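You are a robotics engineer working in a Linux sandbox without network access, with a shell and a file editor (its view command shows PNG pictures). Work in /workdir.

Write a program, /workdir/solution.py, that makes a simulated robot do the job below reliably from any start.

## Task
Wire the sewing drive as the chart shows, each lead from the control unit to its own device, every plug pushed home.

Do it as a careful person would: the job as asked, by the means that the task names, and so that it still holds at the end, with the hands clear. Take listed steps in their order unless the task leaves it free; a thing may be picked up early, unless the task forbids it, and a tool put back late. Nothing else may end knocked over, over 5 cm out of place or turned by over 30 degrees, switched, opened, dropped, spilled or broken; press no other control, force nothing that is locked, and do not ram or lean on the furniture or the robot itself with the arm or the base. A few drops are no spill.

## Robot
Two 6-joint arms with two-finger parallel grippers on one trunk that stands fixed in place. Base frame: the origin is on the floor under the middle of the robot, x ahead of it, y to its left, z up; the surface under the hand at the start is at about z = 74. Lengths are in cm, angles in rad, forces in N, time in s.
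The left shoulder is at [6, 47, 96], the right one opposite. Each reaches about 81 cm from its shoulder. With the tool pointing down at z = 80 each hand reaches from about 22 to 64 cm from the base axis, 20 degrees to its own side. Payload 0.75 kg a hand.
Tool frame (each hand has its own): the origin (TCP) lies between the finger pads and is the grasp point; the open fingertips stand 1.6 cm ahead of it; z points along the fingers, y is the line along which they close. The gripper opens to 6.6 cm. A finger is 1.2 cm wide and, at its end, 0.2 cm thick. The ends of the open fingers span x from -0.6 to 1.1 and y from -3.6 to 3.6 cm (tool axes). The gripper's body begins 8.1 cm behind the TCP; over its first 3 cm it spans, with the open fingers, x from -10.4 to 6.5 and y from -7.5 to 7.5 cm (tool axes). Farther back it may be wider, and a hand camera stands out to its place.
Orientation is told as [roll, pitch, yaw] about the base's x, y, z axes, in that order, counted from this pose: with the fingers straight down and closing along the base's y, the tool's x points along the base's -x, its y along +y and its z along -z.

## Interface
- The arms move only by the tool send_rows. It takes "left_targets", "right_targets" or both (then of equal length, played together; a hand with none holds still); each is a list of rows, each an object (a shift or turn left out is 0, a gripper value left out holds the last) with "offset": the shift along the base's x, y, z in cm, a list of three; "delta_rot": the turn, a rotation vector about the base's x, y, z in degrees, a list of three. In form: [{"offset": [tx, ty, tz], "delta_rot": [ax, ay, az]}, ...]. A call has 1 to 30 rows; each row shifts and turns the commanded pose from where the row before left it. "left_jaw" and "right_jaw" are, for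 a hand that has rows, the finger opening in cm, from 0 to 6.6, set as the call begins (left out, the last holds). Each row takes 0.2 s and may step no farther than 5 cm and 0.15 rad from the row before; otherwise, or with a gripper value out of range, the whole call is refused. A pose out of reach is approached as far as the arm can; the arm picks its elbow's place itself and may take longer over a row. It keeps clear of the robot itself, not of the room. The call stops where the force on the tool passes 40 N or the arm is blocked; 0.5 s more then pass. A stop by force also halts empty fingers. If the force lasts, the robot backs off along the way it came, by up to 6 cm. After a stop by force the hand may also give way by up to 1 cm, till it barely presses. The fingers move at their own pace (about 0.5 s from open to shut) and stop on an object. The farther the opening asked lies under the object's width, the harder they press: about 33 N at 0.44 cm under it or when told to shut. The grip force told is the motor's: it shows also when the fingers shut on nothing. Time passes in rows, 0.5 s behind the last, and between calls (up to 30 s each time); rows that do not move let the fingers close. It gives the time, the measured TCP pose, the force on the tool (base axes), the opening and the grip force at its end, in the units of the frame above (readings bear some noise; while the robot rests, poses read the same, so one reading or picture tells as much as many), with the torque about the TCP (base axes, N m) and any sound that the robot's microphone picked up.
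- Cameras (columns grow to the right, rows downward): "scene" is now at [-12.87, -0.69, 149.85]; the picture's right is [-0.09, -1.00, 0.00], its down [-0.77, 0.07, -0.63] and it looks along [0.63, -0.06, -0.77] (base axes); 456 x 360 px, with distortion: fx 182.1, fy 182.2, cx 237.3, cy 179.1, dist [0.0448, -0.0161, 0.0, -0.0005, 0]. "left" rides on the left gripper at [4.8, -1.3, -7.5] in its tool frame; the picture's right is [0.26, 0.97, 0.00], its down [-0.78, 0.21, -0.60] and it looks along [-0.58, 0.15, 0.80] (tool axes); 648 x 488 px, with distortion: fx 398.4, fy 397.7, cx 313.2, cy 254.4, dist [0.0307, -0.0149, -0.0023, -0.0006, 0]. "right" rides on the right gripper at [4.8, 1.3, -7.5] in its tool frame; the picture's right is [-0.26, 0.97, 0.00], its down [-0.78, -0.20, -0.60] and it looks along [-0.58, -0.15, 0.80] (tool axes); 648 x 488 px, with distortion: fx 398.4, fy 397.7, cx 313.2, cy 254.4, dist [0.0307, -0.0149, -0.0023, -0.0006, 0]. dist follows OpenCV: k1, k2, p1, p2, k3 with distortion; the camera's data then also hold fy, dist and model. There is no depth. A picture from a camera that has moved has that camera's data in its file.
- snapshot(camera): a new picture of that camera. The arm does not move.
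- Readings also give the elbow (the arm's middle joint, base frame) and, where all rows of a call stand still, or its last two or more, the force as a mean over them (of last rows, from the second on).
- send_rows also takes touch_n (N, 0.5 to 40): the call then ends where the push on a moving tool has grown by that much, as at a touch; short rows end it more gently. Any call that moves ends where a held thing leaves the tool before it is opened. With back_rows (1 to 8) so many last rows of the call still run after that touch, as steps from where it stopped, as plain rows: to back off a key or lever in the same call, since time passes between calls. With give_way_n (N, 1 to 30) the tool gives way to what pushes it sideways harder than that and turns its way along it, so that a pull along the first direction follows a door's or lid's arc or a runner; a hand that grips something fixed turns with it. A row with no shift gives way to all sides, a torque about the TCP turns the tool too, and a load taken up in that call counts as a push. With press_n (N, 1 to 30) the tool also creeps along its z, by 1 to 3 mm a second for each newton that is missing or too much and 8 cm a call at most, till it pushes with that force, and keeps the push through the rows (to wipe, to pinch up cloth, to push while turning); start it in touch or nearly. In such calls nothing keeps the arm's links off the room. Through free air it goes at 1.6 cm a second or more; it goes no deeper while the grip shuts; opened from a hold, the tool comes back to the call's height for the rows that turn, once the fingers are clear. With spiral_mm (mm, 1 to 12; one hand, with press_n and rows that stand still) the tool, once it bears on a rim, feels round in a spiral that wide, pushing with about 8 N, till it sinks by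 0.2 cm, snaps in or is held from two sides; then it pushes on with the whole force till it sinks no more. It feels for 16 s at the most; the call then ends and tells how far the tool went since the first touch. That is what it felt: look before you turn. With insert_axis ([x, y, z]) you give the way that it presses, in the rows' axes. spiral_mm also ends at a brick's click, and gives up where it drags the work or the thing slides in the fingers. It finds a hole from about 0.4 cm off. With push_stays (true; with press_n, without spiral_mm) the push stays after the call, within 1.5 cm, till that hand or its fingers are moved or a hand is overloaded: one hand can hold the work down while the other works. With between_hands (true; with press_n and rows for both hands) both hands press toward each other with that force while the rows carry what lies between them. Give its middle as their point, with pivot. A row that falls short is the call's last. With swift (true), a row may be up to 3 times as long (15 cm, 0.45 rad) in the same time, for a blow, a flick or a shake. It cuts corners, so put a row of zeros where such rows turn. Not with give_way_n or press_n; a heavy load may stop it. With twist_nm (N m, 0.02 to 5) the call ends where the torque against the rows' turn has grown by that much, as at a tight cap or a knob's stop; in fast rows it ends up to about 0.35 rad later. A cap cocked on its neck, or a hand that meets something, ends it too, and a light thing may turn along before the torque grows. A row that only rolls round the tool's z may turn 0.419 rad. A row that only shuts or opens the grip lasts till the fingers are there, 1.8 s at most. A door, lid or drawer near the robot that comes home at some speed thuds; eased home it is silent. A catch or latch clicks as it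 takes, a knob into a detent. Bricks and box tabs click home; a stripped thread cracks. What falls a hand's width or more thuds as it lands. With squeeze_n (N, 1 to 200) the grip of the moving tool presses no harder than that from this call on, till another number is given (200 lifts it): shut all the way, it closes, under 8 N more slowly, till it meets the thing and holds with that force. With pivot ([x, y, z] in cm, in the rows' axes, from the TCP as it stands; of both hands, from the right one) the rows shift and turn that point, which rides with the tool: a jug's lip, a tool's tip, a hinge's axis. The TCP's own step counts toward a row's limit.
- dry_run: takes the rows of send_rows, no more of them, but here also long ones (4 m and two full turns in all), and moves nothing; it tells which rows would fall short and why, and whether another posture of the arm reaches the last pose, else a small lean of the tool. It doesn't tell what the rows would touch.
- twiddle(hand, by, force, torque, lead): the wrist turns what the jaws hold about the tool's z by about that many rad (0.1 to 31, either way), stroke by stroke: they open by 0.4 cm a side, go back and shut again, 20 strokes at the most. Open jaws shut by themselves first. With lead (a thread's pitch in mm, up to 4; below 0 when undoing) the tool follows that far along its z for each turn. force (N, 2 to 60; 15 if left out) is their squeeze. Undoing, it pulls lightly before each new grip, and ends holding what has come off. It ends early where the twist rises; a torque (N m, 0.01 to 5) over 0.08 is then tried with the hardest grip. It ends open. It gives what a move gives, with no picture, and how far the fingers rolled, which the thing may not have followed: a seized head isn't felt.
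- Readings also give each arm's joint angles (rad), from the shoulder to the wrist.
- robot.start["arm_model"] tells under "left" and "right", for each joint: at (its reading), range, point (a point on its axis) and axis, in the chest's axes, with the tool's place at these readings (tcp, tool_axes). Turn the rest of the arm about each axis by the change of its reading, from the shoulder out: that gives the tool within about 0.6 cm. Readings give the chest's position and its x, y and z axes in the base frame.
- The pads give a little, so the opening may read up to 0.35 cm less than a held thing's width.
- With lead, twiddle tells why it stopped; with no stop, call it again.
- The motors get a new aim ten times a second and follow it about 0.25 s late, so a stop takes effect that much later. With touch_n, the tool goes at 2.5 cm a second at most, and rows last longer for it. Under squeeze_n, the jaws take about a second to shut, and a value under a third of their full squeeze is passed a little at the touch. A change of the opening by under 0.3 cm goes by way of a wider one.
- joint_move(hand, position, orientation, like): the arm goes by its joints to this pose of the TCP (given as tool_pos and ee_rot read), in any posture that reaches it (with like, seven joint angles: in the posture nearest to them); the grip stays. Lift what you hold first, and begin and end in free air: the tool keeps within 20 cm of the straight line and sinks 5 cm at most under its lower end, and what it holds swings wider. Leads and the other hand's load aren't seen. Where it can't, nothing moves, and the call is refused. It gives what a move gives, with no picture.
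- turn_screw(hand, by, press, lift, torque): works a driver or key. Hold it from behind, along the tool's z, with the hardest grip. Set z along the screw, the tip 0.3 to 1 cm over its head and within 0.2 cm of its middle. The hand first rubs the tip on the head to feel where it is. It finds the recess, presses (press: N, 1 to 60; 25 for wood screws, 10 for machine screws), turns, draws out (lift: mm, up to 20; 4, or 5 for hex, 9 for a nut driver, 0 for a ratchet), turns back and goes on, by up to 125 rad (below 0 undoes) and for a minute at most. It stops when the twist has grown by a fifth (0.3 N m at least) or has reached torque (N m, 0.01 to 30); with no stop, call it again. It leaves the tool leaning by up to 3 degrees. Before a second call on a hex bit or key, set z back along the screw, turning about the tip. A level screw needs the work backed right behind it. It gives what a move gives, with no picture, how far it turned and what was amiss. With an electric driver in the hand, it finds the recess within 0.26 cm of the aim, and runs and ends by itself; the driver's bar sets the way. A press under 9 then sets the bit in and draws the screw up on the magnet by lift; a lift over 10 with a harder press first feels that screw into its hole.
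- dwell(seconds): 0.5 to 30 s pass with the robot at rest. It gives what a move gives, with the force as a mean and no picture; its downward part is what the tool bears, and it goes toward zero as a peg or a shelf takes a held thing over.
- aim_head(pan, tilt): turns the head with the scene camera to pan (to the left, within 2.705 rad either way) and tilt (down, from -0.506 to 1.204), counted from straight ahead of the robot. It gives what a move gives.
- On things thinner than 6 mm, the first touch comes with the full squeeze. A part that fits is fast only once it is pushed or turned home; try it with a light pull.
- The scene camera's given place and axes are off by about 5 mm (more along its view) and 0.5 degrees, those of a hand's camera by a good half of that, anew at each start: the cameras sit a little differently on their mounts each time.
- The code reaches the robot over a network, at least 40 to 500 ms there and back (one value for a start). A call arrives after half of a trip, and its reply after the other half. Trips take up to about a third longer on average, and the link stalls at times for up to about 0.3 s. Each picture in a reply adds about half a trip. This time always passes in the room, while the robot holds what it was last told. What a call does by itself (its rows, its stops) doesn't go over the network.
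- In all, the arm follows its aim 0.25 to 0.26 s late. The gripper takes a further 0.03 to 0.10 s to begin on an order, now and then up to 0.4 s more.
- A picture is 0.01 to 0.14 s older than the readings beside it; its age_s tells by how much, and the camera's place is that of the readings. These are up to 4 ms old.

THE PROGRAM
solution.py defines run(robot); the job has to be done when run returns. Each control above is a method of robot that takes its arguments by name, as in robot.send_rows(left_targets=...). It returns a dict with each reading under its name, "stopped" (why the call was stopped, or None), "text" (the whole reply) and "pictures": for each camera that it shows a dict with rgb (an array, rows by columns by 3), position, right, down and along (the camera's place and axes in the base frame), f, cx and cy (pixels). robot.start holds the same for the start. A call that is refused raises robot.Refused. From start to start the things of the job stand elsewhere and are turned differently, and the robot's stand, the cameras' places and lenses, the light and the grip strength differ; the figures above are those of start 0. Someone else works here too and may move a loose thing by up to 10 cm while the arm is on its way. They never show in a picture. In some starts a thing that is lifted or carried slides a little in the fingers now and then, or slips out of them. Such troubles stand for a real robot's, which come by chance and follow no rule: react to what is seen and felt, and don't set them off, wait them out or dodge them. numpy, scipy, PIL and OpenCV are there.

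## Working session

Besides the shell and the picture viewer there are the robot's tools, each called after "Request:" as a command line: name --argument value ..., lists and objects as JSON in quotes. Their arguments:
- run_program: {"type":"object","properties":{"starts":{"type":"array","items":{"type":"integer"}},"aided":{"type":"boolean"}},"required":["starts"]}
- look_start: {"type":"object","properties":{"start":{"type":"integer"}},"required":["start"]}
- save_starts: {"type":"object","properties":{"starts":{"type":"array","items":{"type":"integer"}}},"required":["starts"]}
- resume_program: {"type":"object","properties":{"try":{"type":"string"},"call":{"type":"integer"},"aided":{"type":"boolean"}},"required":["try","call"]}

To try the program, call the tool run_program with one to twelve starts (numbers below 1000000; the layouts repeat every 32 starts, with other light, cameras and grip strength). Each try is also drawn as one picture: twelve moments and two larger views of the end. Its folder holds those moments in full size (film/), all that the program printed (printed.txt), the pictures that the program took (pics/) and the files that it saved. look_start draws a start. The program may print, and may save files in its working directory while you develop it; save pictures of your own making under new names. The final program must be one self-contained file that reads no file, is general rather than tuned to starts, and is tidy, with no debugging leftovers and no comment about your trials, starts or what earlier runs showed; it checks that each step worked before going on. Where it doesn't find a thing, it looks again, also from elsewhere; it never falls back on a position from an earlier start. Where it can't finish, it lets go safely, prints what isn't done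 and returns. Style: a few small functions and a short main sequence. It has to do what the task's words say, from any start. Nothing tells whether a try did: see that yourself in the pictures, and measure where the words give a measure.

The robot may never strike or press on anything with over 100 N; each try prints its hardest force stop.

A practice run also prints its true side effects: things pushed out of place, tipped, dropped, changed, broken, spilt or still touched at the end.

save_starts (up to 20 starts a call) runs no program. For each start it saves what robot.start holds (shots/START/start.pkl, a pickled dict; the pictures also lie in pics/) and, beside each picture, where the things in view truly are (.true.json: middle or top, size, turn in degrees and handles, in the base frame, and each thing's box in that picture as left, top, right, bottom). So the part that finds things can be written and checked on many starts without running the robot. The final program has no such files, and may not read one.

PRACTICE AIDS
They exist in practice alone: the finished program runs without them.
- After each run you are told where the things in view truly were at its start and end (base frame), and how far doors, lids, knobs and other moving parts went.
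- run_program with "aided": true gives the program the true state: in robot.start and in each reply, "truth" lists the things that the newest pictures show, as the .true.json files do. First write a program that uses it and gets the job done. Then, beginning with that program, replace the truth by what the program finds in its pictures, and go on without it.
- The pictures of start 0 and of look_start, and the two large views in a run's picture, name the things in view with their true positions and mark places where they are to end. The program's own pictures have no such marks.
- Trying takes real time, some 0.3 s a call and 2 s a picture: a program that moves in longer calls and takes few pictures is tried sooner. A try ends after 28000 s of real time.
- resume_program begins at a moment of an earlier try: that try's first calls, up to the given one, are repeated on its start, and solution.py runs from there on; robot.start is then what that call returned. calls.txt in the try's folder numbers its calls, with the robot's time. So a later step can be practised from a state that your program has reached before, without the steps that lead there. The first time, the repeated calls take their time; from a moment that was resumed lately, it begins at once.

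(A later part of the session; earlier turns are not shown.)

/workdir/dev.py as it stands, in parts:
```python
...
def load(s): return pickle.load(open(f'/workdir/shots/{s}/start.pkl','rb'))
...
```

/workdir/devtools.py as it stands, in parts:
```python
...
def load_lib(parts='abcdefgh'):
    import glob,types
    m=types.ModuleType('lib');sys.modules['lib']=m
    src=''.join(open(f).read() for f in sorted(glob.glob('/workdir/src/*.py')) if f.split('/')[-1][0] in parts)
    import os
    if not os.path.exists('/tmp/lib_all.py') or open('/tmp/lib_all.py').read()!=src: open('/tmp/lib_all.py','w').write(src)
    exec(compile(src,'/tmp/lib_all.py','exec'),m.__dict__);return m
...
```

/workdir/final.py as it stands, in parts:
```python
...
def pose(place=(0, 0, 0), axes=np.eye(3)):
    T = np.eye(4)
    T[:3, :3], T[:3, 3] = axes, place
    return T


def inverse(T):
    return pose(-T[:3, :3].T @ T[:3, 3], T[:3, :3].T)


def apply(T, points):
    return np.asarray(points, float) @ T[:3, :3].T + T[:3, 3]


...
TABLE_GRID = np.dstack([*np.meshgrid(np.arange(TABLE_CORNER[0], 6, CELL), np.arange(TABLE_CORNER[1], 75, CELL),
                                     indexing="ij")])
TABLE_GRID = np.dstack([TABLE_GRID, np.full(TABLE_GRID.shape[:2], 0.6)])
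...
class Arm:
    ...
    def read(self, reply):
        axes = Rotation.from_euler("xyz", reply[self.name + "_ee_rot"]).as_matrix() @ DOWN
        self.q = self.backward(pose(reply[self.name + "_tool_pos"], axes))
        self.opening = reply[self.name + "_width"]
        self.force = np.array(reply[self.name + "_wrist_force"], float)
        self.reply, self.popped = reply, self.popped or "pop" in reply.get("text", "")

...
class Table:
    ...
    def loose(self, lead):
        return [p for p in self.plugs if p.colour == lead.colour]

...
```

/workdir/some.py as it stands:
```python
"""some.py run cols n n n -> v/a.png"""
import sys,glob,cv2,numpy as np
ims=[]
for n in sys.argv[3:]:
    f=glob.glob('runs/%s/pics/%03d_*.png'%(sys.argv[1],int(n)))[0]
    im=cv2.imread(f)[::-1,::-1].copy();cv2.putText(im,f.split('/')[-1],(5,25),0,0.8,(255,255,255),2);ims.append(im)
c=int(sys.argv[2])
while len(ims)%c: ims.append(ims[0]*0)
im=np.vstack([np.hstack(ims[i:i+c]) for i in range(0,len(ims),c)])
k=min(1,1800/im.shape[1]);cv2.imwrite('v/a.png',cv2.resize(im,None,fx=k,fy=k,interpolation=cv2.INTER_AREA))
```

View /workdir/v/a.png

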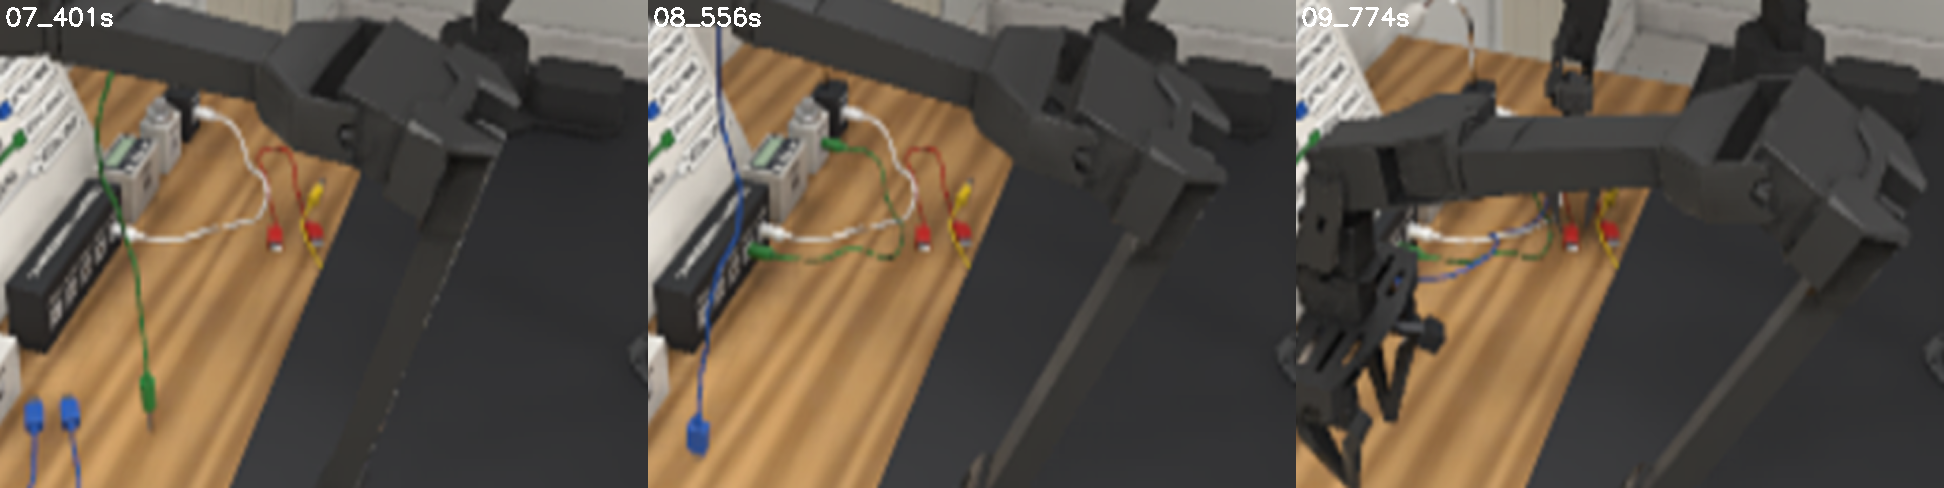

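```bash
cd /workdir && python some.py 042_start332 3 393 395 398 402 438 440 442 445 461; for r in 030 031 032 033 034 035 036 037 038 039 040 041 042; do t=$(ls -d runs/${r}_* | wc -l); ok=$(grep -l "all plugs are home" runs/${r}_*/printed.txt | wc -l); echo $r $ok/$t $(grep -L "all plugs are home" runs/${r}_*/printed.txt | tr '\n' ' '); done; cat stub.py devrun.py; cat ev.sh; grep -n "TABLE_EDGE_X\|ON_TABLE\|TABLE_GRID\|TABLE_CORNER\|^CELL" src/*.py
```

```text
030 8/8
031 12/12
032 2/2
033 6/6
034 10/10
035 10/12 runs/035_start147/printed.txt runs/035_start179/printed.txt
036 12/12
037 0/1 runs/037_start211/printed.txt
038 12/12
039 10/10
040 8/8
041 12/12
042 11/12 runs/042_start332/printed.txt
import os
os.environ['OPENBLAS_NUM_THREADS']='1'
import sys; sys.path.insert(0,'/workdir')
from devrun import run
"""dev wrapper: logging, shots, checkpoints"""
from devtools import *
import devtools,os,traceback,gzip
ORIG={0:(48,-7),1:(48,3),2:(53,3),4:(53,8)}
def make(robot,n=0):
    L=load_lib();robot=Spy(robot,n);t0=time.time();st={'o':None,'arm':None}
    L.note=lambda *a: log(robot.n,*[('%.2f'%x if isinstance(x,(float,np.floating)) else x) for x in a])
    L.brief=lambda T:'(%.1f %.1f %.1f yaw %d)'%(*T[:3,3],np.degrees(np.arctan2(T[1,0],T[0,0])))
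    def origin():
        for t in robot.truth or []:
            if t['name']=='wiring chart': st['o']=(np.array(t['centre']),np.radians(t['yaw']+90))
        if st['o'] is None: return None
        c,y=st['o'];return L.pose(c*[1,1,0]+74*L.Z,L.turn(y*L.Z))@L.pose((-17.4,4.5,0))
    def truth_gap(p):
        B=origin()
        if B is None: return ''
        tip={'yellow':3,'green':3,'white':.95,'red':.9,'blue':1.3}[p.colour]
        c=[L.inverse(B)@L.pose(t['centre'],L.turn(np.radians(t['yaw']+90)*L.Z)@L.turn(np.radians(t['tilt']-90)*L.Y))@L.pose(((1-tip)/2,0,0)) for t in robot.truth if t['name']==p.colour+' plug']
        if not c: return 'no truth'
        T=min(c,key=lambda T:L.apart(T,p.pose));D=L.inverse(T)@p.pose
        return 'vs truth %s pitch %.1f yaw %.1f'%(D[:3,3],-np.degrees(D[2,0]),np.degrees(D[1,0]))
    L.truth_gap=truth_gap
    def peek(tag,e):
        r=robot.snapshot(camera='scene');B=origin();os.makedirs('peeks',exist_ok=True)
        cv2.imwrite('peeks/%04d_%s.png'%(robot.n,tag),r['pictures']['scene']['rgb'][...,::-1])
        if B is None: return tag
        out=[]
        for t in robot.truth or []:
            if t['name'].endswith('plug'):
                c=L.apply(L.inverse(B),t['centre'])
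                if e is None or t['name'][:-5]==e.colour or (c[2]>1.6 and not (abs(c[2]-3.2)<.3 and c[0]>-2.7)): out.append('%s(%.1f %.1f %.1f y%d t%d)'%(t['name'][0],*c,L.wrap(np.radians(t['yaw']+90))*57.3,t['tilt']))
        return 'PEEK %s %s %s'%(tag,e and e.arm.force.round(),' '.join(out))
    L.peek=peek
    look=L.Arm.look;os.makedirs('shots',exist_ok=True)
    def look2(a,*k,**kw):
        c0=a.camera_model(a.q)[0];v=look(a,*k,**kw);origin()
        log(robot.n,'   look',a.name,v.located,L.brief(a.tool()),'jump',(L.gap(v.camera,c0)*[1,1,1,57,57,57]),'rt %d'%(time.time()-t0))
        pickle.dump(dict(n=robot.n,name=a.name,pic={**robot.pic,'rgb':cv2.imencode('.png',robot.pic['rgb'])[1]},camera=v.camera,mount=a.mount(),tool=a.tool(),opening=a.opening,truth=robot.truth,q=a.q,wood=a.wood,bench=origin()),open('shots/%04d.pkl'%robot.n,'wb'))
        return v
    L.Arm.look=look2
    choose=L.Workplace.choose_job
    def choose2(p):
        pickle.dump(p,gzip.open('ck_%d.pkl'%robot.n,'wb',1));log(robot.n,'CHECKPOINT cpu %d'%time.process_time())
        j=choose(p);log(robot.n,'   plugs',[(q.colour[0],L.brief(q.pose),round(float(q.score),2)) for q in p.table.plugs]);return j
    L.Workplace.choose_job=choose2
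    flags=open('/workdir/flags.txt').read().split() if os.path.exists('/workdir/flags.txt') else []
    if 'noclear' in flags: L.Planner.clearing_job=lambda s,l:None
    if 'jam' in flags:
        drive=L.Errand.drive;jammed=set()
        def drive2(e,home,way):
            if way>0 and e.shape.tip>2 and e.lead.home and e.colour not in jammed:
                jammed.add(e.colour);e.fault=len(jammed);log(robot.n,'TROUBLE injected: push cut short')
                drive(e,L.shifted(home,-1.6*L.X),1);e.latched=False;return False
            if way<0 and getattr(e,'fault',0)==1:
                e.fault=0;log(robot.n,'TROUBLE injected: fingers off')
                e.release(e.arm);e.arm.go(L.shifted(e.arm.tool(),(-3.2,0,1.6)),0.8);e.arm.grip(0);return False
            return drive(e,home,way)
        L.Errand.drive=drive2
    if 'side' in flags:
        wh=L.way_to_hoist
        L.way_to_hoist=lambda arm,shape,hold,edge,start,landing: wh(arm,shape,hold,(not edge) if not shape.round else edge,start,landing)
    if 'flat' in flags:
        def choose3(p):
            if not any(p.leads[c].empty_sockets() for c in ('red','blue')) or robot.n>520: return L.NO_JOB
            for c in ('yellow','green','white'): p.leads[c].setbacks=60
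            return choose2(p)
        L.Workplace.choose_job=choose3
    return L,robot
def run(robot):
    L,robot=make(robot)
    try: L.run(robot)
    except Exception: log(traceback.format_exc());raise
def resume(robot,run_,n):
    L,robot=make(robot,n)
    p=pickle.load(gzip.open('/workdir/runs/%s/ck_%d.pkl'%(run_,n),'rb'))
    for a in p.arms: a.robot=robot
    return L,robot,p
#!/bin/bash
for d in runs/$1*; do echo "== $d"; grep -E "${3:-JOB|TROUBLE|HOME|route|Trace|Error|TEXT}" $d/out.txt | sed -E 's/ lean -?0.0//; s/ +/ /g; s/ PEEK done \[[^]]*\]//; s/spot False //; s/landing False //; s/landing/land/; s/ 0\.[78] yaw/ y/g; s/the (left|right) arm fell short/short/; s/; the commanded pose.*//' | cut -c1-${2:-150}; done
src/b_rig.py:21:TABLE_EDGE_X = -28.0
src/ce_plugs.py:31:CELL = 0.15
src/ce_plugs.py:32:TABLE_CORNER = np.array([TABLE_EDGE_X - 6, -75.0])
src/ce_plugs.py:33:TABLE_GRID = np.dstack([*np.meshgrid(np.arange(TABLE_CORNER[0], 6, CELL), np.arange(TABLE_CORNER[1], 75, CELL),
src/ce_plugs.py:35:TABLE_GRID = np.dstack([TABLE_GRID, np.full(TABLE_GRID.shape[:2], 0.6)])
src/ce_plugs.py:36:ON_TABLE = (TABLE_GRID[..., 0] > TABLE_EDGE_X + 0.8) & (np.abs(TABLE_GRID[..., 1]) < 60)
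src/ce_plugs.py:41:    grid = TABLE_GRID[::6, ::6]
src/ce_plugs.py:43:    colours = view.sample(view.rgb, pixels)[shown & ON_TABLE[::6, ::6] & (grid[..., 0] < -1)].astype(float)
src/ce_plugs.py:65:    flat = eye[:2] + (corners[:, :2] - eye[:2]) * (eye[2] - TABLE_GRID[0, 0, 2]) / (eye[2] - corners[:, 2:])
src/ce_plugs.py:88:        lying = pose(TABLE_GRID[cell] * [1, 1, 0] + height * Z, turn(yaw * Z) @ turn(roll * X))
src/ce_plugs.py:111:            covered = np.round((shadow(apply(lying, shape.body), eye) - TABLE_CORNER) / CELL).astype(np.int32)[:, ::-1]
src/e_table.py:73:    return np.round((points[..., :2] - TABLE_CORNER) / CELL).astype(np.int32)[..., ::-1]
src/e_table.py:90:        self.cables = {colour: np.zeros(TABLE_GRID.shape[:2], bool) for colour in COLOURS}
src/e_table.py:96:        self.fresh, self.seen = [], np.zeros(TABLE_GRID.shape[:2], np.float32)
src/e_table.py:116:        return (np.linalg.norm(TABLE_GRID[self.cables[lead.colour]][:, :2] - place, axis=1) < 10).sum() > 20
src/e_table.py:123:        rays = eye - TABLE_GRID
src/e_table.py:124:        pixels, known = view.project(TABLE_GRID)
src/e_table.py:125:        known &= (TABLE_GRID[..., 0] < -0.4) & (np.hypot(rays[..., 0], rays[..., 1]) < 1.5 * rays[..., 2])
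src/e_table.py:127:        shares["white"] *= ON_TABLE
src/f_plan.py:163:    spots = spots[(np.maximum(ahead, behind_) < -5) & (ahead > TABLE_EDGE_X + margin) & (behind_ > TABLE_EDGE_X + 2)]
src/f_plan.py:358:        cost += 4 * ramp(spots[:, 0, 3] - 8 * spots[:, 0, 0] - TABLE_EDGE_X, 7, 2)   # its cable may swing it outward
```

View /workdir/v/a.png

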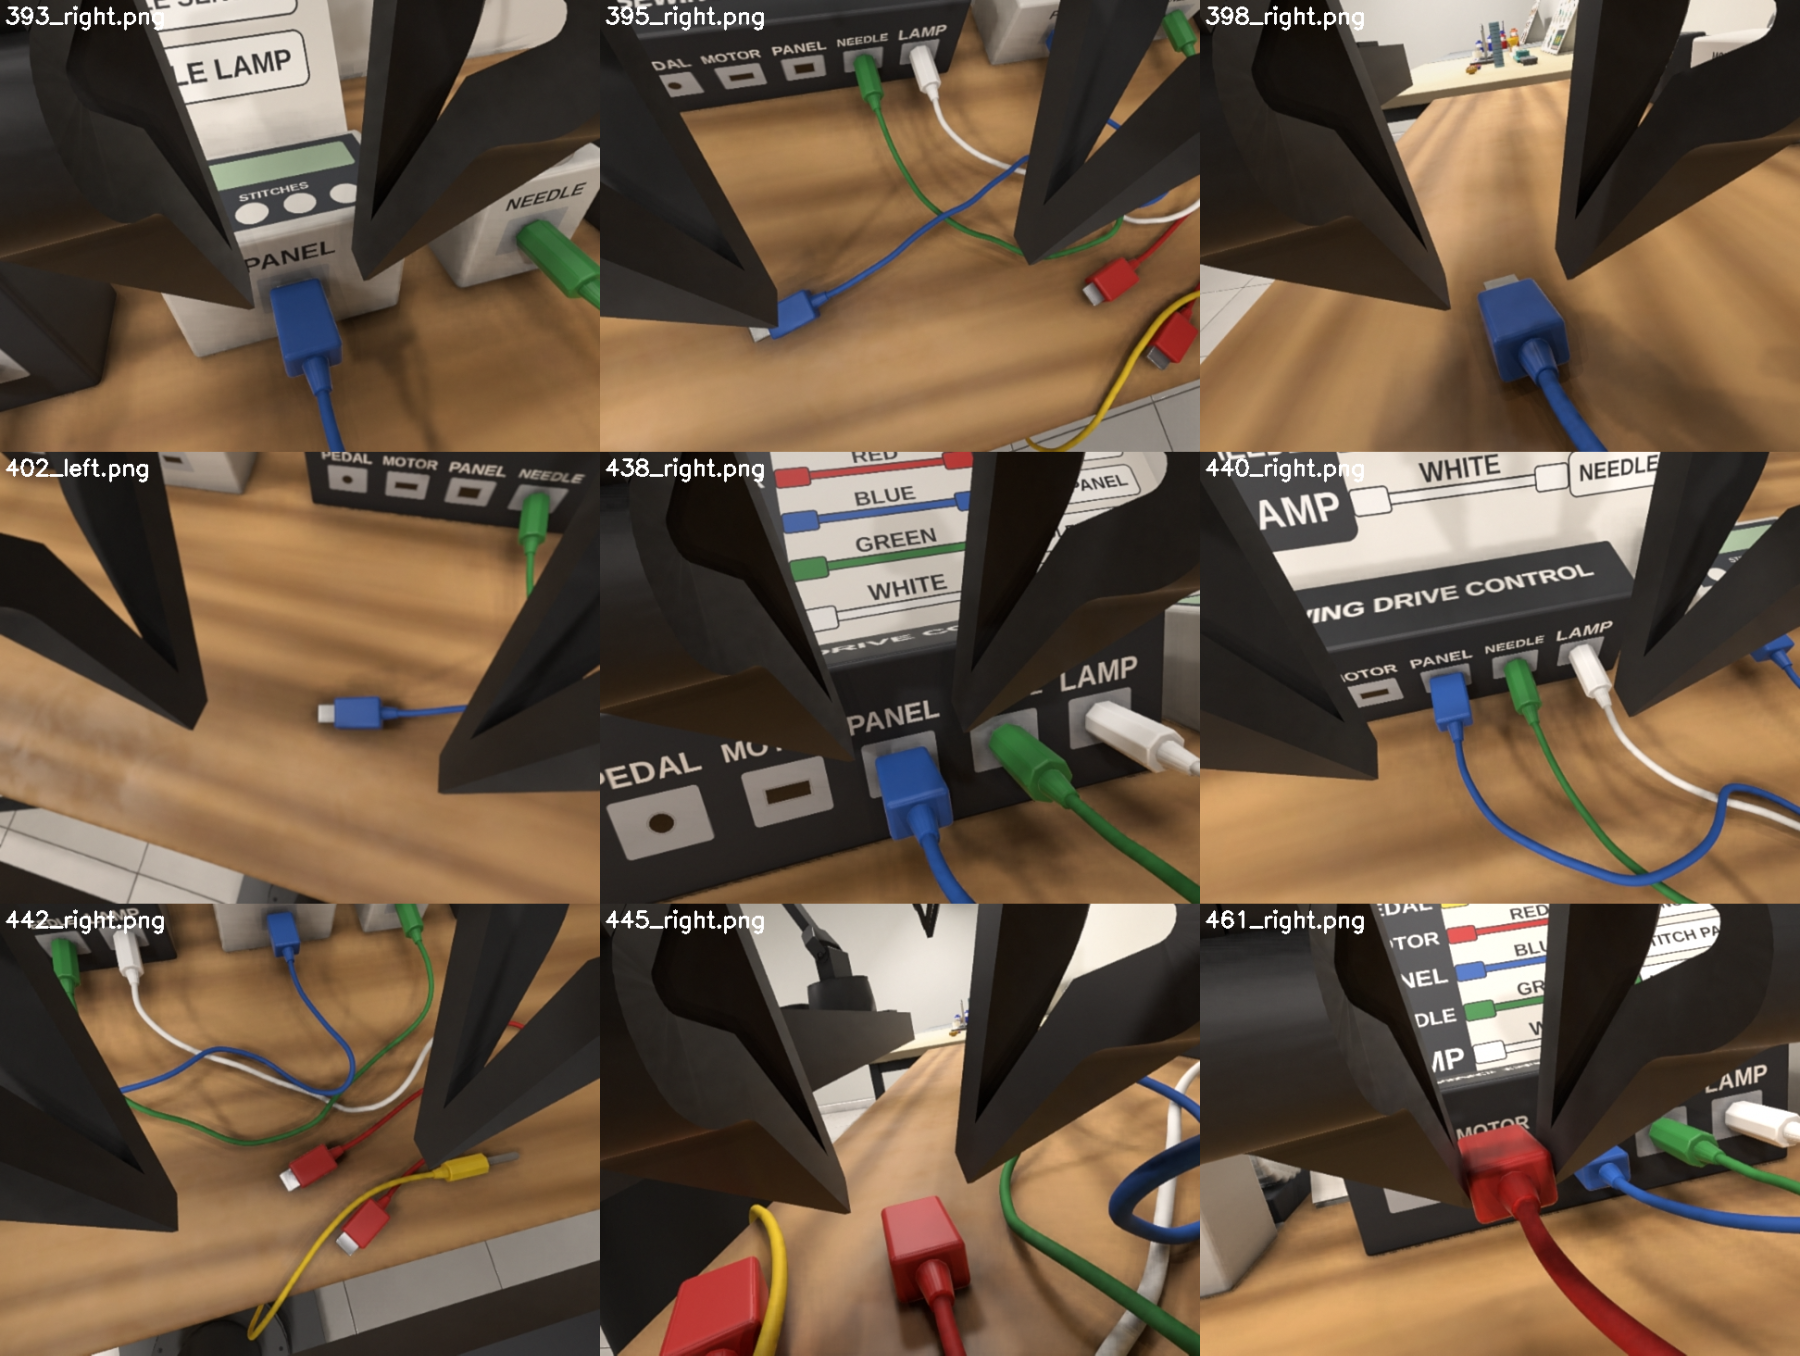

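```bash
cd /workdir && cat devtools.py | head -60; cat > t70.py <<'E'
"""plugs near / over the table's edge in aided runs"""
import sys,glob,pickle,numpy as np,re
from devtools import *
L=load_lib()
for d in sorted(glob.glob('runs/0[2-4]*')):
    fs=sorted(glob.glob(d+'/shots/*.pkl'))
    if not fs or int(d[5:8])<26: continue
    ev={};first={}
    for f in fs:
        s=pickle.load(open(f,'rb'))
        if s.get('bench') is None or not s['truth']: continue
        for t in s['truth']:
            if t['name'].endswith('plug'):
                c=L.apply(L.inverse(s['bench']),t['centre'])
                if s['n']<40: first[t['name']]=min(first.get(t['name'],0),c[0])
                if (c[2]<-0.3 or (c[0]<-24.5 and c[2]<2)) and c[0]<first.get(t['name'],0)-0.7:
                    ev.setdefault(t['name'],[]).append((s['n'],*c.round(1)))
    for k,v in ev.items(): print(d[5:],k,'start min x %.1f'%first.get(k,0),'n',v[0][0],'..',v[-1][0],[float(x) for x in min(v,key=lambda r:r[1]+r[3])[1:]])
print(len([d for d in glob.glob('runs/0[2-4]*') if int(d[5:8])>=26 and glob.glob(d+'/shots/*.pkl')]))
E
python t70.py
```

```text
import sys,pickle,numpy as np,cv2,time
np.set_printoptions(precision=2,suppress=True,linewidth=220)
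def load_lib(parts='abcdefgh'):
    import glob,types
    m=types.ModuleType('lib');sys.modules['lib']=m
    src=''.join(open(f).read() for f in sorted(glob.glob('/workdir/src/*.py')) if f.split('/')[-1][0] in parts)
    import os
    if not os.path.exists('/tmp/lib_all.py') or open('/tmp/lib_all.py').read()!=src: open('/tmp/lib_all.py','w').write(src)
    exec(compile(src,'/tmp/lib_all.py','exec'),m.__dict__);return m
class Spy:
    """records calls and the newest truth"""
    def __init__(s,robot,n=0): s.r=robot;s.start=robot.start;s.Refused=robot.Refused;s.n=n;s.truth=robot.start.get('truth');s.pic=None
    def __getattr__(s,k):
        if k.startswith('__'): raise AttributeError(k)
        def f(**a):
            s.n+=1;r=getattr(s.r,k)(**a)
            odd=[l for l in r.get('text','').split('\n') if l.strip() and not l.startswith(('left_','right_','chest','t:','head pan','stops so far','heard: snap')) and 'joints allow' not in l]
            if odd and k=='send_rows':
                log(s.n,'   TEXT',' | '.join(odd)[:400])
            if r.get('truth'): s.truth=r['truth']
            if r.get('pictures'): s.pic=list(r['pictures'].values())[0]
            return r
        return f
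    def __reduce__(s): return (int,(s.n,))
_out=None
def log(*a):
    global _out
    if _out is None: _out=open('out.txt','w')
    print(*a,file=_out,flush=True)
def true_plugs(truth,o,name):
    out=[]
    for t in truth or []:
        if t['name']==name+' plug': out.append((np.array(t['centre'])-o,np.radians(t['yaw']+90),t['tilt']))
    return out
shots=[]
def install(L,robot):
    import atexit
    def look(a,tag='',name=None):
        c0=a.camera_model(a.q)[0];v=a.look()
        log(robot.n,a.name,'LOOK',tag,v.located,'room %.2f'%a.room(a.tool()),'jump',L.gap(v.camera,c0)*[1,1,1,57,57,57],[ (t['centre'],t['yaw'],t['tilt']) for t in robot.truth or [] if t['name']==str(name)+' plug'])
        shots.append(dict(name=a.name,pic=robot.pic,camera=v.camera,mount=a.mount(),tool=a.tool(),opening=a.opening,truth=robot.truth,tag=tag,q=a.q))
        pickle.dump(shots,open('shots.pkl','wb'));return v
    def st(a,goal,tag=''):
        log(robot.n,tag,'t',a.reply['t'],'miss',L.gap(a.tool(),goal)*[1,1,1,57,57,57],'lead',L.gap(a.command,a.forward(a.q))[:3],'F',a.force,'w',a.opening,a.reply['stopped'],[l for l in a.reply['text'].split('\n') if not l.startswith(('left','right','chest','t:'))])
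    return look,st
026_start10 blue plug start min x -17.6 n 138 .. 171 [-27.1, -7.8, 0.7]
026_start13 blue plug start min x -10.0 n 408 .. 517 [-30.8, 4.0, -40.6]
026_start15 red plug start min x -8.4 n 812 .. 884 [-26.0, 7.2, 1.2]
027_start40 blue plug start min x -6.4 n 80 .. 91 [-25.9, 10.3, 0.8]
027_start46 blue plug start min x -11.4 n 82 .. 104 [-29.7, 26.0, -38.0]
029_start69 white plug start min x -22.3 n 462 .. 546 [-25.7, 1.1, 0.7]
029_start78 red plug start min x -23.6 n 495 .. 515 [-25.1, -20.1, 0.7]
030_start74 blue plug start min x -17.6 n 139 .. 147 [-27.3, -7.8, 0.7]
030_start75 red plug start min x -20.1 n 631 .. 746 [-24.9, 3.5, 1.0]
030_start77 red plug start min x -10.7 n 60 .. 166 [-27.9, -7.2, -25.3]
031_start106 blue plug start min x -17.6 n 145 .. 181 [-27.3, -7.4, 0.7]
031_start109 red plug start min x -10.7 n 59 .. 516 [-26.4, 4.3, 0.7]
034_start50 red plug start min x -21.8 n 444 .. 501 [-29.7, -3.9, -11.9]
035_start129 yellow plug start min x -5.7 n 337 .. 346 [-25.2, 3.7, 0.8]
035_start147 white plug start min x -16.6 n 565 .. 635 [-47.3, 8.4, -59.2]
036_start170 green plug start min x -22.0 n 479 .. 522 [-25.2, -38.7, 0.7]
036_start171 yellow plug start min x -5.7 n 65 .. 93 [-24.5, -6.1, 0.8]
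036_start171 blue plug start min x -13.6 n 603 .. 625 [-27.1, 6.3, -24.9]
036_start173 blue plug start min x -10.0 n 60 .. 67 [-25.5, -5.7, 0.7]
036_start211 green plug start min x -11.1 n 180 .. 185 [-26.9, 8.2, 0.8]
038_start209 red plug start min x -19.0 n 609 .. 611 [-28.9, 7.5, -18.9]
040_start281 yellow plug start min x -7.2 n 89 .. 125 [-25.7, 35.3, 0.8]
041_start302 red plug start min x -23.6 n 653 .. 692 [-25.0, -23.6, 1.0]
115
```

```bash
cd /workdir && cat > t71.py <<'E'
"""hoists from under a lead that was moved later; which waiting leads would count as hanging"""
import sys,glob,pickle,gzip,numpy as np,re,cv2
from devtools import *
from multiprocessing import Pool
L=load_lib()
BRINK=L.TABLE_GRID[...,0]<L.TABLE_EDGE_X+2
def one(d):
    out=[];nh=0
    try: txt=open(d+'/out.txt').read().split('\n')
    except Exception: return out,0
    ck=None;layer={}
    for l in txt:
        if 'CHECKPOINT' in l: ck=int(l.split()[0])
        if ' JOB ' in l:
            n=int(l.split()[0]);col=l.split()[3];hoist='landing False' not in l
            p=pickle.load(gzip.open('%s/ck_%d.pkl'%(d,ck),'rb'));t=p.table
            for c,lead in p.leads.items():
                k=(t.cables[c]&BRINK).sum()
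                if not lead.home and len(t.loose(lead))<2: out.append('%s %d   MISSING %s plugs %d brink %d (job %s)'%(d[5:],ck,c,len(t.loose(lead)),k,col))
            if hoist:
                nh+=1
                mine=cv2.dilate(t.cables[col].astype(np.uint8),np.ones((7,7),np.uint8))>0
                for c,lead in p.leads.items():
                    if c!=col and not lead.home and layer.get(c,0)>layer.get(col,0) and (mine&t.cables[c]).sum()>3:
                        pts=L.TABLE_GRID[mine&t.cables[c]]
                        out.append('%s %d UNDER: %s under %s at x %.0f..%.0f; brink %d; its plugs %s'%(d[5:],n,col,c,pts[:,0].min(),pts[:,0].max(),(t.cables[col]&BRINK).sum(),[q.pose[:2,3].round() for q in t.loose(lead)]))
                layer[col]=n
    return out,nh
ds=[d for d in sorted(glob.glob('runs/0[34]*'))]
with Pool(4) as P: R=P.map(one,ds)
for o,_ in R:
    for l in o: print(l)
print(sum(n for _,n in R),'hoists')
E
nproc; python t71.py 2>&1 | cut -c1-170 | tail -120
```

```text
2
030_start77 137   MISSING red plugs 1 brink 101 (job white)
030_start77 167   MISSING red plugs 1 brink 101 (job blue)
030_start77 191   MISSING red plugs 1 brink 101 (job blue)
030_start77 241   MISSING red plugs 0 brink 101 (job blue)
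030_start77 275   MISSING red plugs 0 brink 101 (job green)
030_start77 332   MISSING red plugs 0 brink 39 (job green)
030_start77 379   MISSING red plugs 0 brink 39 (job yellow)
030_start77 385 UNDER: yellow under red at x -27..-9; brink 14; its plugs []
030_start77 410   MISSING red plugs 1 brink 78 (job yellow)
030_start77 468   MISSING red plugs 1 brink 78 (job yellow)
030_start77 508   MISSING red plugs 1 brink 78 (job red)
031_start109 64 UNDER: white under red at x -16..-11; brink 1; its plugs [array([-25.,   5.]), array([-18., -24.])]
031_start109 381 UNDER: yellow under red at x -16..-15; brink 114; its plugs [array([-26.,   4.]), array([-18., -24.])]
031_start97 480 UNDER: white under blue at x -14..-3; brink 56; its plugs [array([-15.,  25.]), array([-13., -12.])]
034_start50 470   MISSING red plugs 1 brink 106 (job red)
034_start50 498   MISSING red plugs 1 brink 108 (job red)
034_start51 679   MISSING yellow plugs 1 brink 0 (job yellow)
034_start83 407   MISSING yellow plugs 1 brink 0 (job red)
034_start83 424   MISSING yellow plugs 1 brink 0 (job red)
034_start83 438   MISSING yellow plugs 1 brink 0 (job red)
034_start83 474   MISSING yellow plugs 1 brink 0 (job blue)
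034_start83 504   MISSING yellow plugs 1 brink 0 (job blue)
034_start83 547   MISSING yellow plugs 1 brink 0 (job blue)
034_start83 582   MISSING yellow plugs 1 brink 0 (job yellow)
034_start85 52   MISSING white plugs 1 brink 23 (job white)
035_start129 164   MISSING yellow plugs 0 brink 0 (job green)
035_start129 164   MISSING blue plugs 0 brink 0 (job green)
035_start129 164   MISSING white plugs 0 brink 0 (job green)
035_start144 92   MISSING white plugs 1 brink 41 (job blue)
035_start144 125   MISSING white plugs 1 brink 41 (job yellow)
035_start144 159   MISSING white plugs 1 brink 45 (job yellow)
035_start144 214   MISSING white plugs 1 brink 50 (job yellow)
035_start144 257   MISSING white plugs 1 brink 50 (job red)
035_start144 312   MISSING white plugs 0 brink 43 (job red)
035_start144 345   MISSING white plugs 0 brink 43 (job green)
035_start144 409   MISSING white plugs 0 brink 10 (job green)
035_start144 450   MISSING white plugs 0 brink 10 (job white)
035_start147 631   MISSING white plugs 0 brink 0 (job yellow)
035_start147 695   MISSING white plugs 0 brink 0 (job yellow)
035_start147 709   MISSING white plugs 0 brink 0 (job yellow)
035_start149 53   MISSING white plugs 1 brink 5 (job white)
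035_start179 514   MISSING yellow plugs 0 brink 0 (job green)
035_start179 571   MISSING yellow plugs 0 brink 0 (job red)
036_start161 330   MISSING white plugs 1 brink 0 (job green)
036_start161 635   MISSING white plugs 0 brink 19 (job red)
036_start164 372 UNDER: white under blue at x -22..-9; brink 141; its plugs [array([-17.,  25.]), array([-21., -14.])]
036_start168 72 UNDER: white under yellow at x -21..-17; brink 82; its plugs [array([-16.,  13.]), array([-21., -13.])]
036_start168 218   MISSING yellow plugs 1 brink 0 (job green)
036_start169 65 UNDER: yellow under red at x -17..-15; brink 0; its plugs [array([-16., -25.]), array([-21.,  15.])]
036_start169 96 UNDER: white under yellow at x -20..-20; brink 78; its plugs [array([-15.,  30.]), array([-19.,   1.])]
036_start169 96 UNDER: white under red at x -12..-9; brink 78; its plugs [array([-21.,  15.]), array([-16., -25.])]
036_start170 69 UNDER: white under yellow at x -21..-19; brink 0; its plugs [array([-17.,   1.]), array([-17., -17.])]
036_start170 175   MISSING yellow plugs 1 brink 91 (job yellow)
036_start170 178 UNDER: yellow under blue at x -19..-18; brink 91; its plugs [array([-19.,  -6.]), array([-15.,  23.])]
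036_start170 345   MISSING blue plugs 1 brink 0 (job red)
036_start170 432 UNDER: green under blue at x -13..-11; brink 0; its plugs [array([-22.,  -5.]), array([-15.,  23.])]
036_start172 187 UNDER: yellow under white at x -15..-12; brink 0; its plugs [array([-15.,  -0.]), array([-16., -35.])]
036_start172 221 UNDER: white under yellow at x -25..-19; brink 63; its plugs [array([-18.,   4.]), array([-18., -29.])]
036_start173 65 UNDER: white under blue at x -25..-6; brink 116; its plugs [array([-26.,  -6.]), array([-12.,  24.])]
036_start173 232 UNDER: blue under white at x -27..-10; brink 82; its plugs [array([-18.,  -1.]), array([-22., -36.])]
036_start173 260 UNDER: red under white at x -12..-8; brink 0; its plugs [array([ -6., -34.]), array([-22., -36.])]
036_start173 400 UNDER: white under blue at x -25..-11; brink 68; its plugs [array([-10., -45.]), array([-18., -27.])]
036_start175 189 UNDER: white under green at x -13..-12; brink 17; its plugs [array([-16.,  40.]), array([-19.,   5.])]
036_start175 216 UNDER: red under white at x -6..-6; brink 0; its plugs [array([-15.,   3.]), array([-17., -29.])]
036_start175 551 UNDER: blue under green at x -13..-12; brink 0; its plugs [array([-19.,   4.]), array([-15.,  40.])]
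036_start194 66 UNDER: white under blue at x -27..-14; brink 7; its plugs [array([-12.,  28.]), array([-11.,  -1.])]
036_start211 67 UNDER: white under yellow at x -14..-14; brink 0; its plugs [array([-17.,  25.]), array([-13.,   1.])]
036_start211 183   MISSING yellow plugs 1 brink 10 (job green)
036_start211 210   MISSING yellow plugs 1 brink 25 (job green)
036_start211 264   MISSING yellow plugs 1 brink 25 (job green)
036_start211 313   MISSING yellow plugs 1 brink 25 (job blue)
036_start211 370   MISSING yellow plugs 1 brink 35 (job blue)
038_start192 63 UNDER: white under yellow at x -20..-19; brink 6; its plugs [array([-20., -32.]), array([-16.,   7.])]
038_start198 463   MISSING green plugs 1 brink 222 (job red)
038_start198 511   MISSING green plugs 1 brink 275 (job red)
038_start198 524   MISSING green plugs 1 brink 270 (job red)
038_start198 562   MISSING green plugs 1 brink 270 (job green)
038_start203 64   MISSING yellow plugs 0 brink 0 (job red)
038_start203 93   MISSING yellow plugs 0 brink 0 (job red)
038_start203 138   MISSING yellow plugs 0 brink 0 (job red)
038_start203 170   MISSING yellow plugs 0 brink 0 (job white)
038_start203 172 UNDER: white under blue at x -13..-5; brink 18; its plugs [array([-13.,   5.]), array([-20.,  -8.])]
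038_start203 201   MISSING yellow plugs 1 brink 0 (job yellow)
038_start203 204 UNDER: yellow under blue at x -13..-2; brink 0; its plugs [array([-21.,  -7.]), array([-13.,   5.])]
038_start203 204 UNDER: yellow under white at x -12..-3; brink 0; its plugs [array([-8., 13.]), array([-16., -14.])]
038_start203 237 UNDER: white under yellow at x -19..-3; brink 89; its plugs [array([-19., -31.]), array([-17.,  -2.])]
038_start203 304   MISSING yellow plugs 1 brink 0 (job white)
038_start203 338   MISSING yellow plugs 1 brink 0 (job yellow)
038_start207 186 UNDER: white under green at x -20..-14; brink 8; its plugs [array([-19.,   4.]), array([-15.,  40.])]
038_start207 212   MISSING green plugs 1 brink 0 (job red)
038_start207 214 UNDER: red under white at x -4..-3; brink 0; its plugs [array([-16., -32.]), array([-15.,   3.])]
038_start207 239   MISSING green plugs 1 brink 0 (job red)
038_start207 300   MISSING blue plugs 1 brink 0 (job red)
038_start207 425 UNDER: blue under green at x -14..-13; brink 0; its plugs [array([-16.,  40.]), array([-13.,  24.])]
038_start209 348 UNDER: white under green at x -15..-12; brink 0; its plugs [array([-9., -1.]), array([-20.,  30.])]
038_start210 305   MISSING white plugs 1 brink 29 (job yellow)
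038_start212 204 UNDER: red under white at x -18..-18; brink 0; its plugs [array([-15., -32.]), array([-17.,   2.])]
038_start212 353 UNDER: white under red at x -20..-18; brink 105; its plugs [array([-22., -25.]), array([-18., -25.])]
038_start213 206 UNDER: white under yellow at x -28..-27; brink 96; its plugs [array([-19., -30.]), array([-15.,   2.])]
040_start280 94 UNDER: white under yellow at x -24..-18; brink 44; its plugs [array([-17., -32.]), array([-12.,   3.])]
040_start287 67 UNDER: white under blue at x -28..-12; brink 88; its plugs [array([-11.,  31.]), array([-13.,  -3.])]
040_start287 95   MISSING blue plugs 1 brink 0 (job red)
040_start287 99 UNDER: red under white at x -17..-17; brink 0; its plugs [array([-16., -31.]), array([-16.,   3.])]
040_start287 213 UNDER: blue under white at x -26..-15; brink 0; its plugs [array([-17.,   3.]), array([-19., -31.])]
040_start287 305 UNDER: yellow under white at x -15..-14; brink 0; its plugs [array([-20., -26.]), array([-17.,   3.])]
041_start275 68 UNDER: white under yellow at x -14..-13; brink 0; its plugs [array([-16.,  24.]), array([-13.,  -1.])]
041_start288 64 UNDER: white under yellow at x -20..-19; brink 56; its plugs [array([-18.,   5.]), array([-19., -34.])]
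041_start290 68 UNDER: white under blue at x -21..-11; brink 0; its plugs [array([-15.,  30.]), array([-12.,  -5.])]
041_start293 342 UNDER: white under red at x -22..-17; brink 104; its plugs [array([-16., -25.]), array([-11.,   4.])]
041_start296 73 UNDER: white under yellow at x -23..-16; brink 7; its plugs [array([-14.,   2.]), array([-17., -15.])]
041_start296 256 UNDER: green under yellow at x -12..-6; brink 0; its plugs [array([-14.,  30.]), array([-16.,  30.])]
041_start296 256 UNDER: green under red at x -3..-0; brink 0; its plugs [array([-18.,  11.]), array([-8., 36.])]
041_start296 406 UNDER: blue under yellow at x -9..-1; brink 0; its plugs [array([-16.,  30.]), array([-12.,  32.])]
041_start296 406 UNDER: blue under red at x -7..-1; brink 0; its plugs [array([-10.,  45.]), array([-19.,  12.])]
041_start299 180 UNDER: yellow under blue at x -12..-7; brink 0; its plugs [array([-18.,  12.]), array([-21., -11.])]
041_start299 319 UNDER: white under blue at x -20..-4; brink 203; its plugs [array([-18.,  12.]), array([-22.,  -9.])]
041_start302 114   MISSING white plugs 1 brink 236 (job blue)
041_start309 54   MISSING white plugs 1 brink 14 (job yellow)
041_start309 85 UNDER: white under yellow at x -19..-19; brink 14; its plugs [array([-19.,  10.]), array([-20., -32.])]
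846 hoists
```

```bash
cd /workdir && for r in 034_start50:400:560 030_start77:500:560 036_start171:560:680 038_start209:570:660; do IFS=: read d a b <<< "$r"; echo == $d; awk -v a=$a -v b=$b '$1>=a && $1<=b' runs/$d/out.txt | grep -E "JOB|TROUBLE|HOME|TEXT|PEEK" | sed -E 's/ lean -?0.0//; s/ +/ /g' | cut -c1-200; done; cat build.py ed.py
```

```text
== 034_start50
417 HOME white -39.50 PEEK done [ 9. 5. -8.] w(-1.6 -8.4 3.3 y0 t88) w(-1.6 -39.4 3.3 y1 t87)
421 JOB right red cost 10.4 grasp 0.4 -0.10 pitch 35 from (-18.3 -26.4 0.7 yaw 80) spot (-18.0 -2.9 0.7 yaw 0) landing (-10.0 -24.0 0.7 yaw -97) to None
432 PEEK up [ 2. 2. -5.] r(-14.7 -27.6 6.6 y-98 t2) r(-15.2 -23.7 52.7 y81 t152)
436 PEEK on [-12. -11. -2.] r(-5.6 -25.6 1.2 y-86 t69) r(-5.6 3.4 29.1 y82 t123)
470 JOB right red cost 16.5 grasp 4.4 -0.10 pitch 20 lean 0.2 from (-3.6 -24.9 0.7 yaw -69) spot (-15.0 -0.9 0.7 yaw 0) landing (-17.0 -34.0 0.7 yaw -93) to None
473 TROUBLE replan roll 0 tilt 23
498 JOB right red cost 17.7 grasp 4.4 -0.10 pitch 43 lean 0.2 from (-3.8 -24.9 1.1 yaw -63) roll 0 spot (-15.0 -0.9 0.7 yaw 0) landing (-17.0 -34.0 0.7 yaw -93) to None
510 PEEK up [12. 3. 4.] r(-10.0 -22.0 52.6 y85 t145) r(-12.0 -23.8 6.7 y-92 t18)
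513 PEEK on [-8. -7. 1.] r(-15.1 -6.9 29.7 y87 t128) r(-16.4 -31.1 0.8 y-136 t86)
530 JOB left red cost 6.6 grasp 5.8 -0.55 pitch 10 crossed from (-15.7 -0.6 0.7 yaw 10) spot False landing (-14.5 2.0 0.7 yaw -105) to 22.50
533 TROUBLE replan roll 0 tilt 18
537 JOB left red cost 1.6 grasp 0.1 -0.10 pitch 38 from (-15.0 -0.7 0.9 yaw 13) roll 0 spot False landing (-10.0 24.0 0.7 yaw 92) to 4.20
548 PEEK up [11. -9. 2.] r(-14.6 -3.8 52.6 y-88 t146) r(-16.6 -1.2 6.7 y94 t11)
551 PEEK on [-9. 7. 0.] r(-8.6 -3.1 29.9 y-87 t129) r(-11.7 22.7 0.7 y63 t89)
== 030_start77
508 HOME yellow 37.00 PEEK done [ 7. -3. -6.] y(-0.6 37.0 3.2 y-178 t91) y(-0.6 8.4 3.2 y0 t90)
536 JOB right red cost 17.2 grasp 3.3 -0.10 pitch 10 edge from (-11.4 -19.8 1.0 yaw -29) roll -90 spot (-18.0 -2.9 0.7 yaw -30) landing (-17.0 -36.0 0.7 yaw -88) to None
546 PEEK up [5. 9. 3.] r(-10.7 -19.9 53.3 y91 t178) r(-15.0 -19.4 6.4 y-63 t15)
551 PEEK on [ -1. -11. -2.] r(-14.2 -11.7 30.5 y93 t138)
== 036_start171
567 TEXT stopped in row 6 (left hand): the force on the tool passed its limit at 40 N (the readings are from after the stop); the commanded pose is now the measured one
567 TROUBLE the left arm fell short: stopped in row 6 (left hand): the force on the tool passed its limit at 40 N (the readings are from after the stop); the commanded pose is now the measured one
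572 JOB left blue cost 26.8 grasp 9.5 -0.10 pitch 35 from (-9.9 9.5 0.7 yaw -109) spot False landing (-17.0 28.0 0.7 yaw 105) to 0.00
579 TROUBLE the fingers did not close squarely on the blue plug alone
584 JOB left blue cost 27.8 grasp 10.0 -0.55 pitch 20 from (-9.4 8.0 0.7 yaw -100) spot False landing (-17.0 28.0 0.7 yaw 105) to 0.00
596 PEEK up [ 8. -3. 1.] b(-8.1 6.6 5.8 y120 t6) b(-9.1 6.3 53.4 y-72 t165)
600 PEEK on [-9. 6. -1.] b(-28.3 16.7 -8.2 y157 t4) b(-8.3 1.4 30.3 y-74 t138)
626 HOME blue 0.00 PEEK done [ 11. -11. -6.] b(-0.6 -0.5 3.2 y0 t90)
670 JOB left blue cost 19.1 grasp 0.9 -0.10 pitch 28 from (-1.5 0.0 3.2 yaw 0) spot False landing (-19.0 18.0 0.7 yaw 90) to 0.00
== 038_start209
570 HOME red 4.20 PEEK done [12. 16. -6.] r(-1.4 3.9 3.2 y0 t91)
575 JOB right red cost 11.4 grasp 0.1 -0.10 pitch -20 back from (-19.8 -19.2 0.7 yaw -69) spot (-18.0 11.1 0.7 yaw 180) landing False to None
595 JOB right red cost 13.3 grasp 0.1 -0.10 pitch -20 back from (-17.7 2.7 0.7 yaw -160) spot (-18.0 7.1 0.7 yaw -120) landing False to None
604 TEXT stopped in row 10 (right hand): the held thing left the tool; the commanded pose is now the measured one
604 TROUBLE the right arm fell short: stopped in row 10 (right hand): the held thing left the tool; the commanded pose is now the measured one
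import glob,re
src=''.join(open(f).read() for f in sorted(glob.glob('/workdir/src/*.py')))
out='\n'.join(l for l in src.split('\n') if not l.strip().startswith('note('))
open('/workdir/final.py','w').write(out.rstrip()+'\n');compile(out,'final','exec')
assert 'note(' not in out
print(len(out.split('\n')),'lines, longest',max(map(len,out.split('\n'))))
def sub(f,a,b):
    f='/workdir/src/'+f if '/' not in f else f
    s=open(f).read();assert s.count(a)==1,(f,a,s.count(a));open(f,'w').write(s.replace(a,b))
def between(f,a,b,new):
    p='/workdir/src/'+f;s=open(p).read();assert s.count(a)==1,(a,s.count(a));i=s.index(a);j=s.index(b,i);open(p,'w').write(s[:i]+new+s[j:])
```

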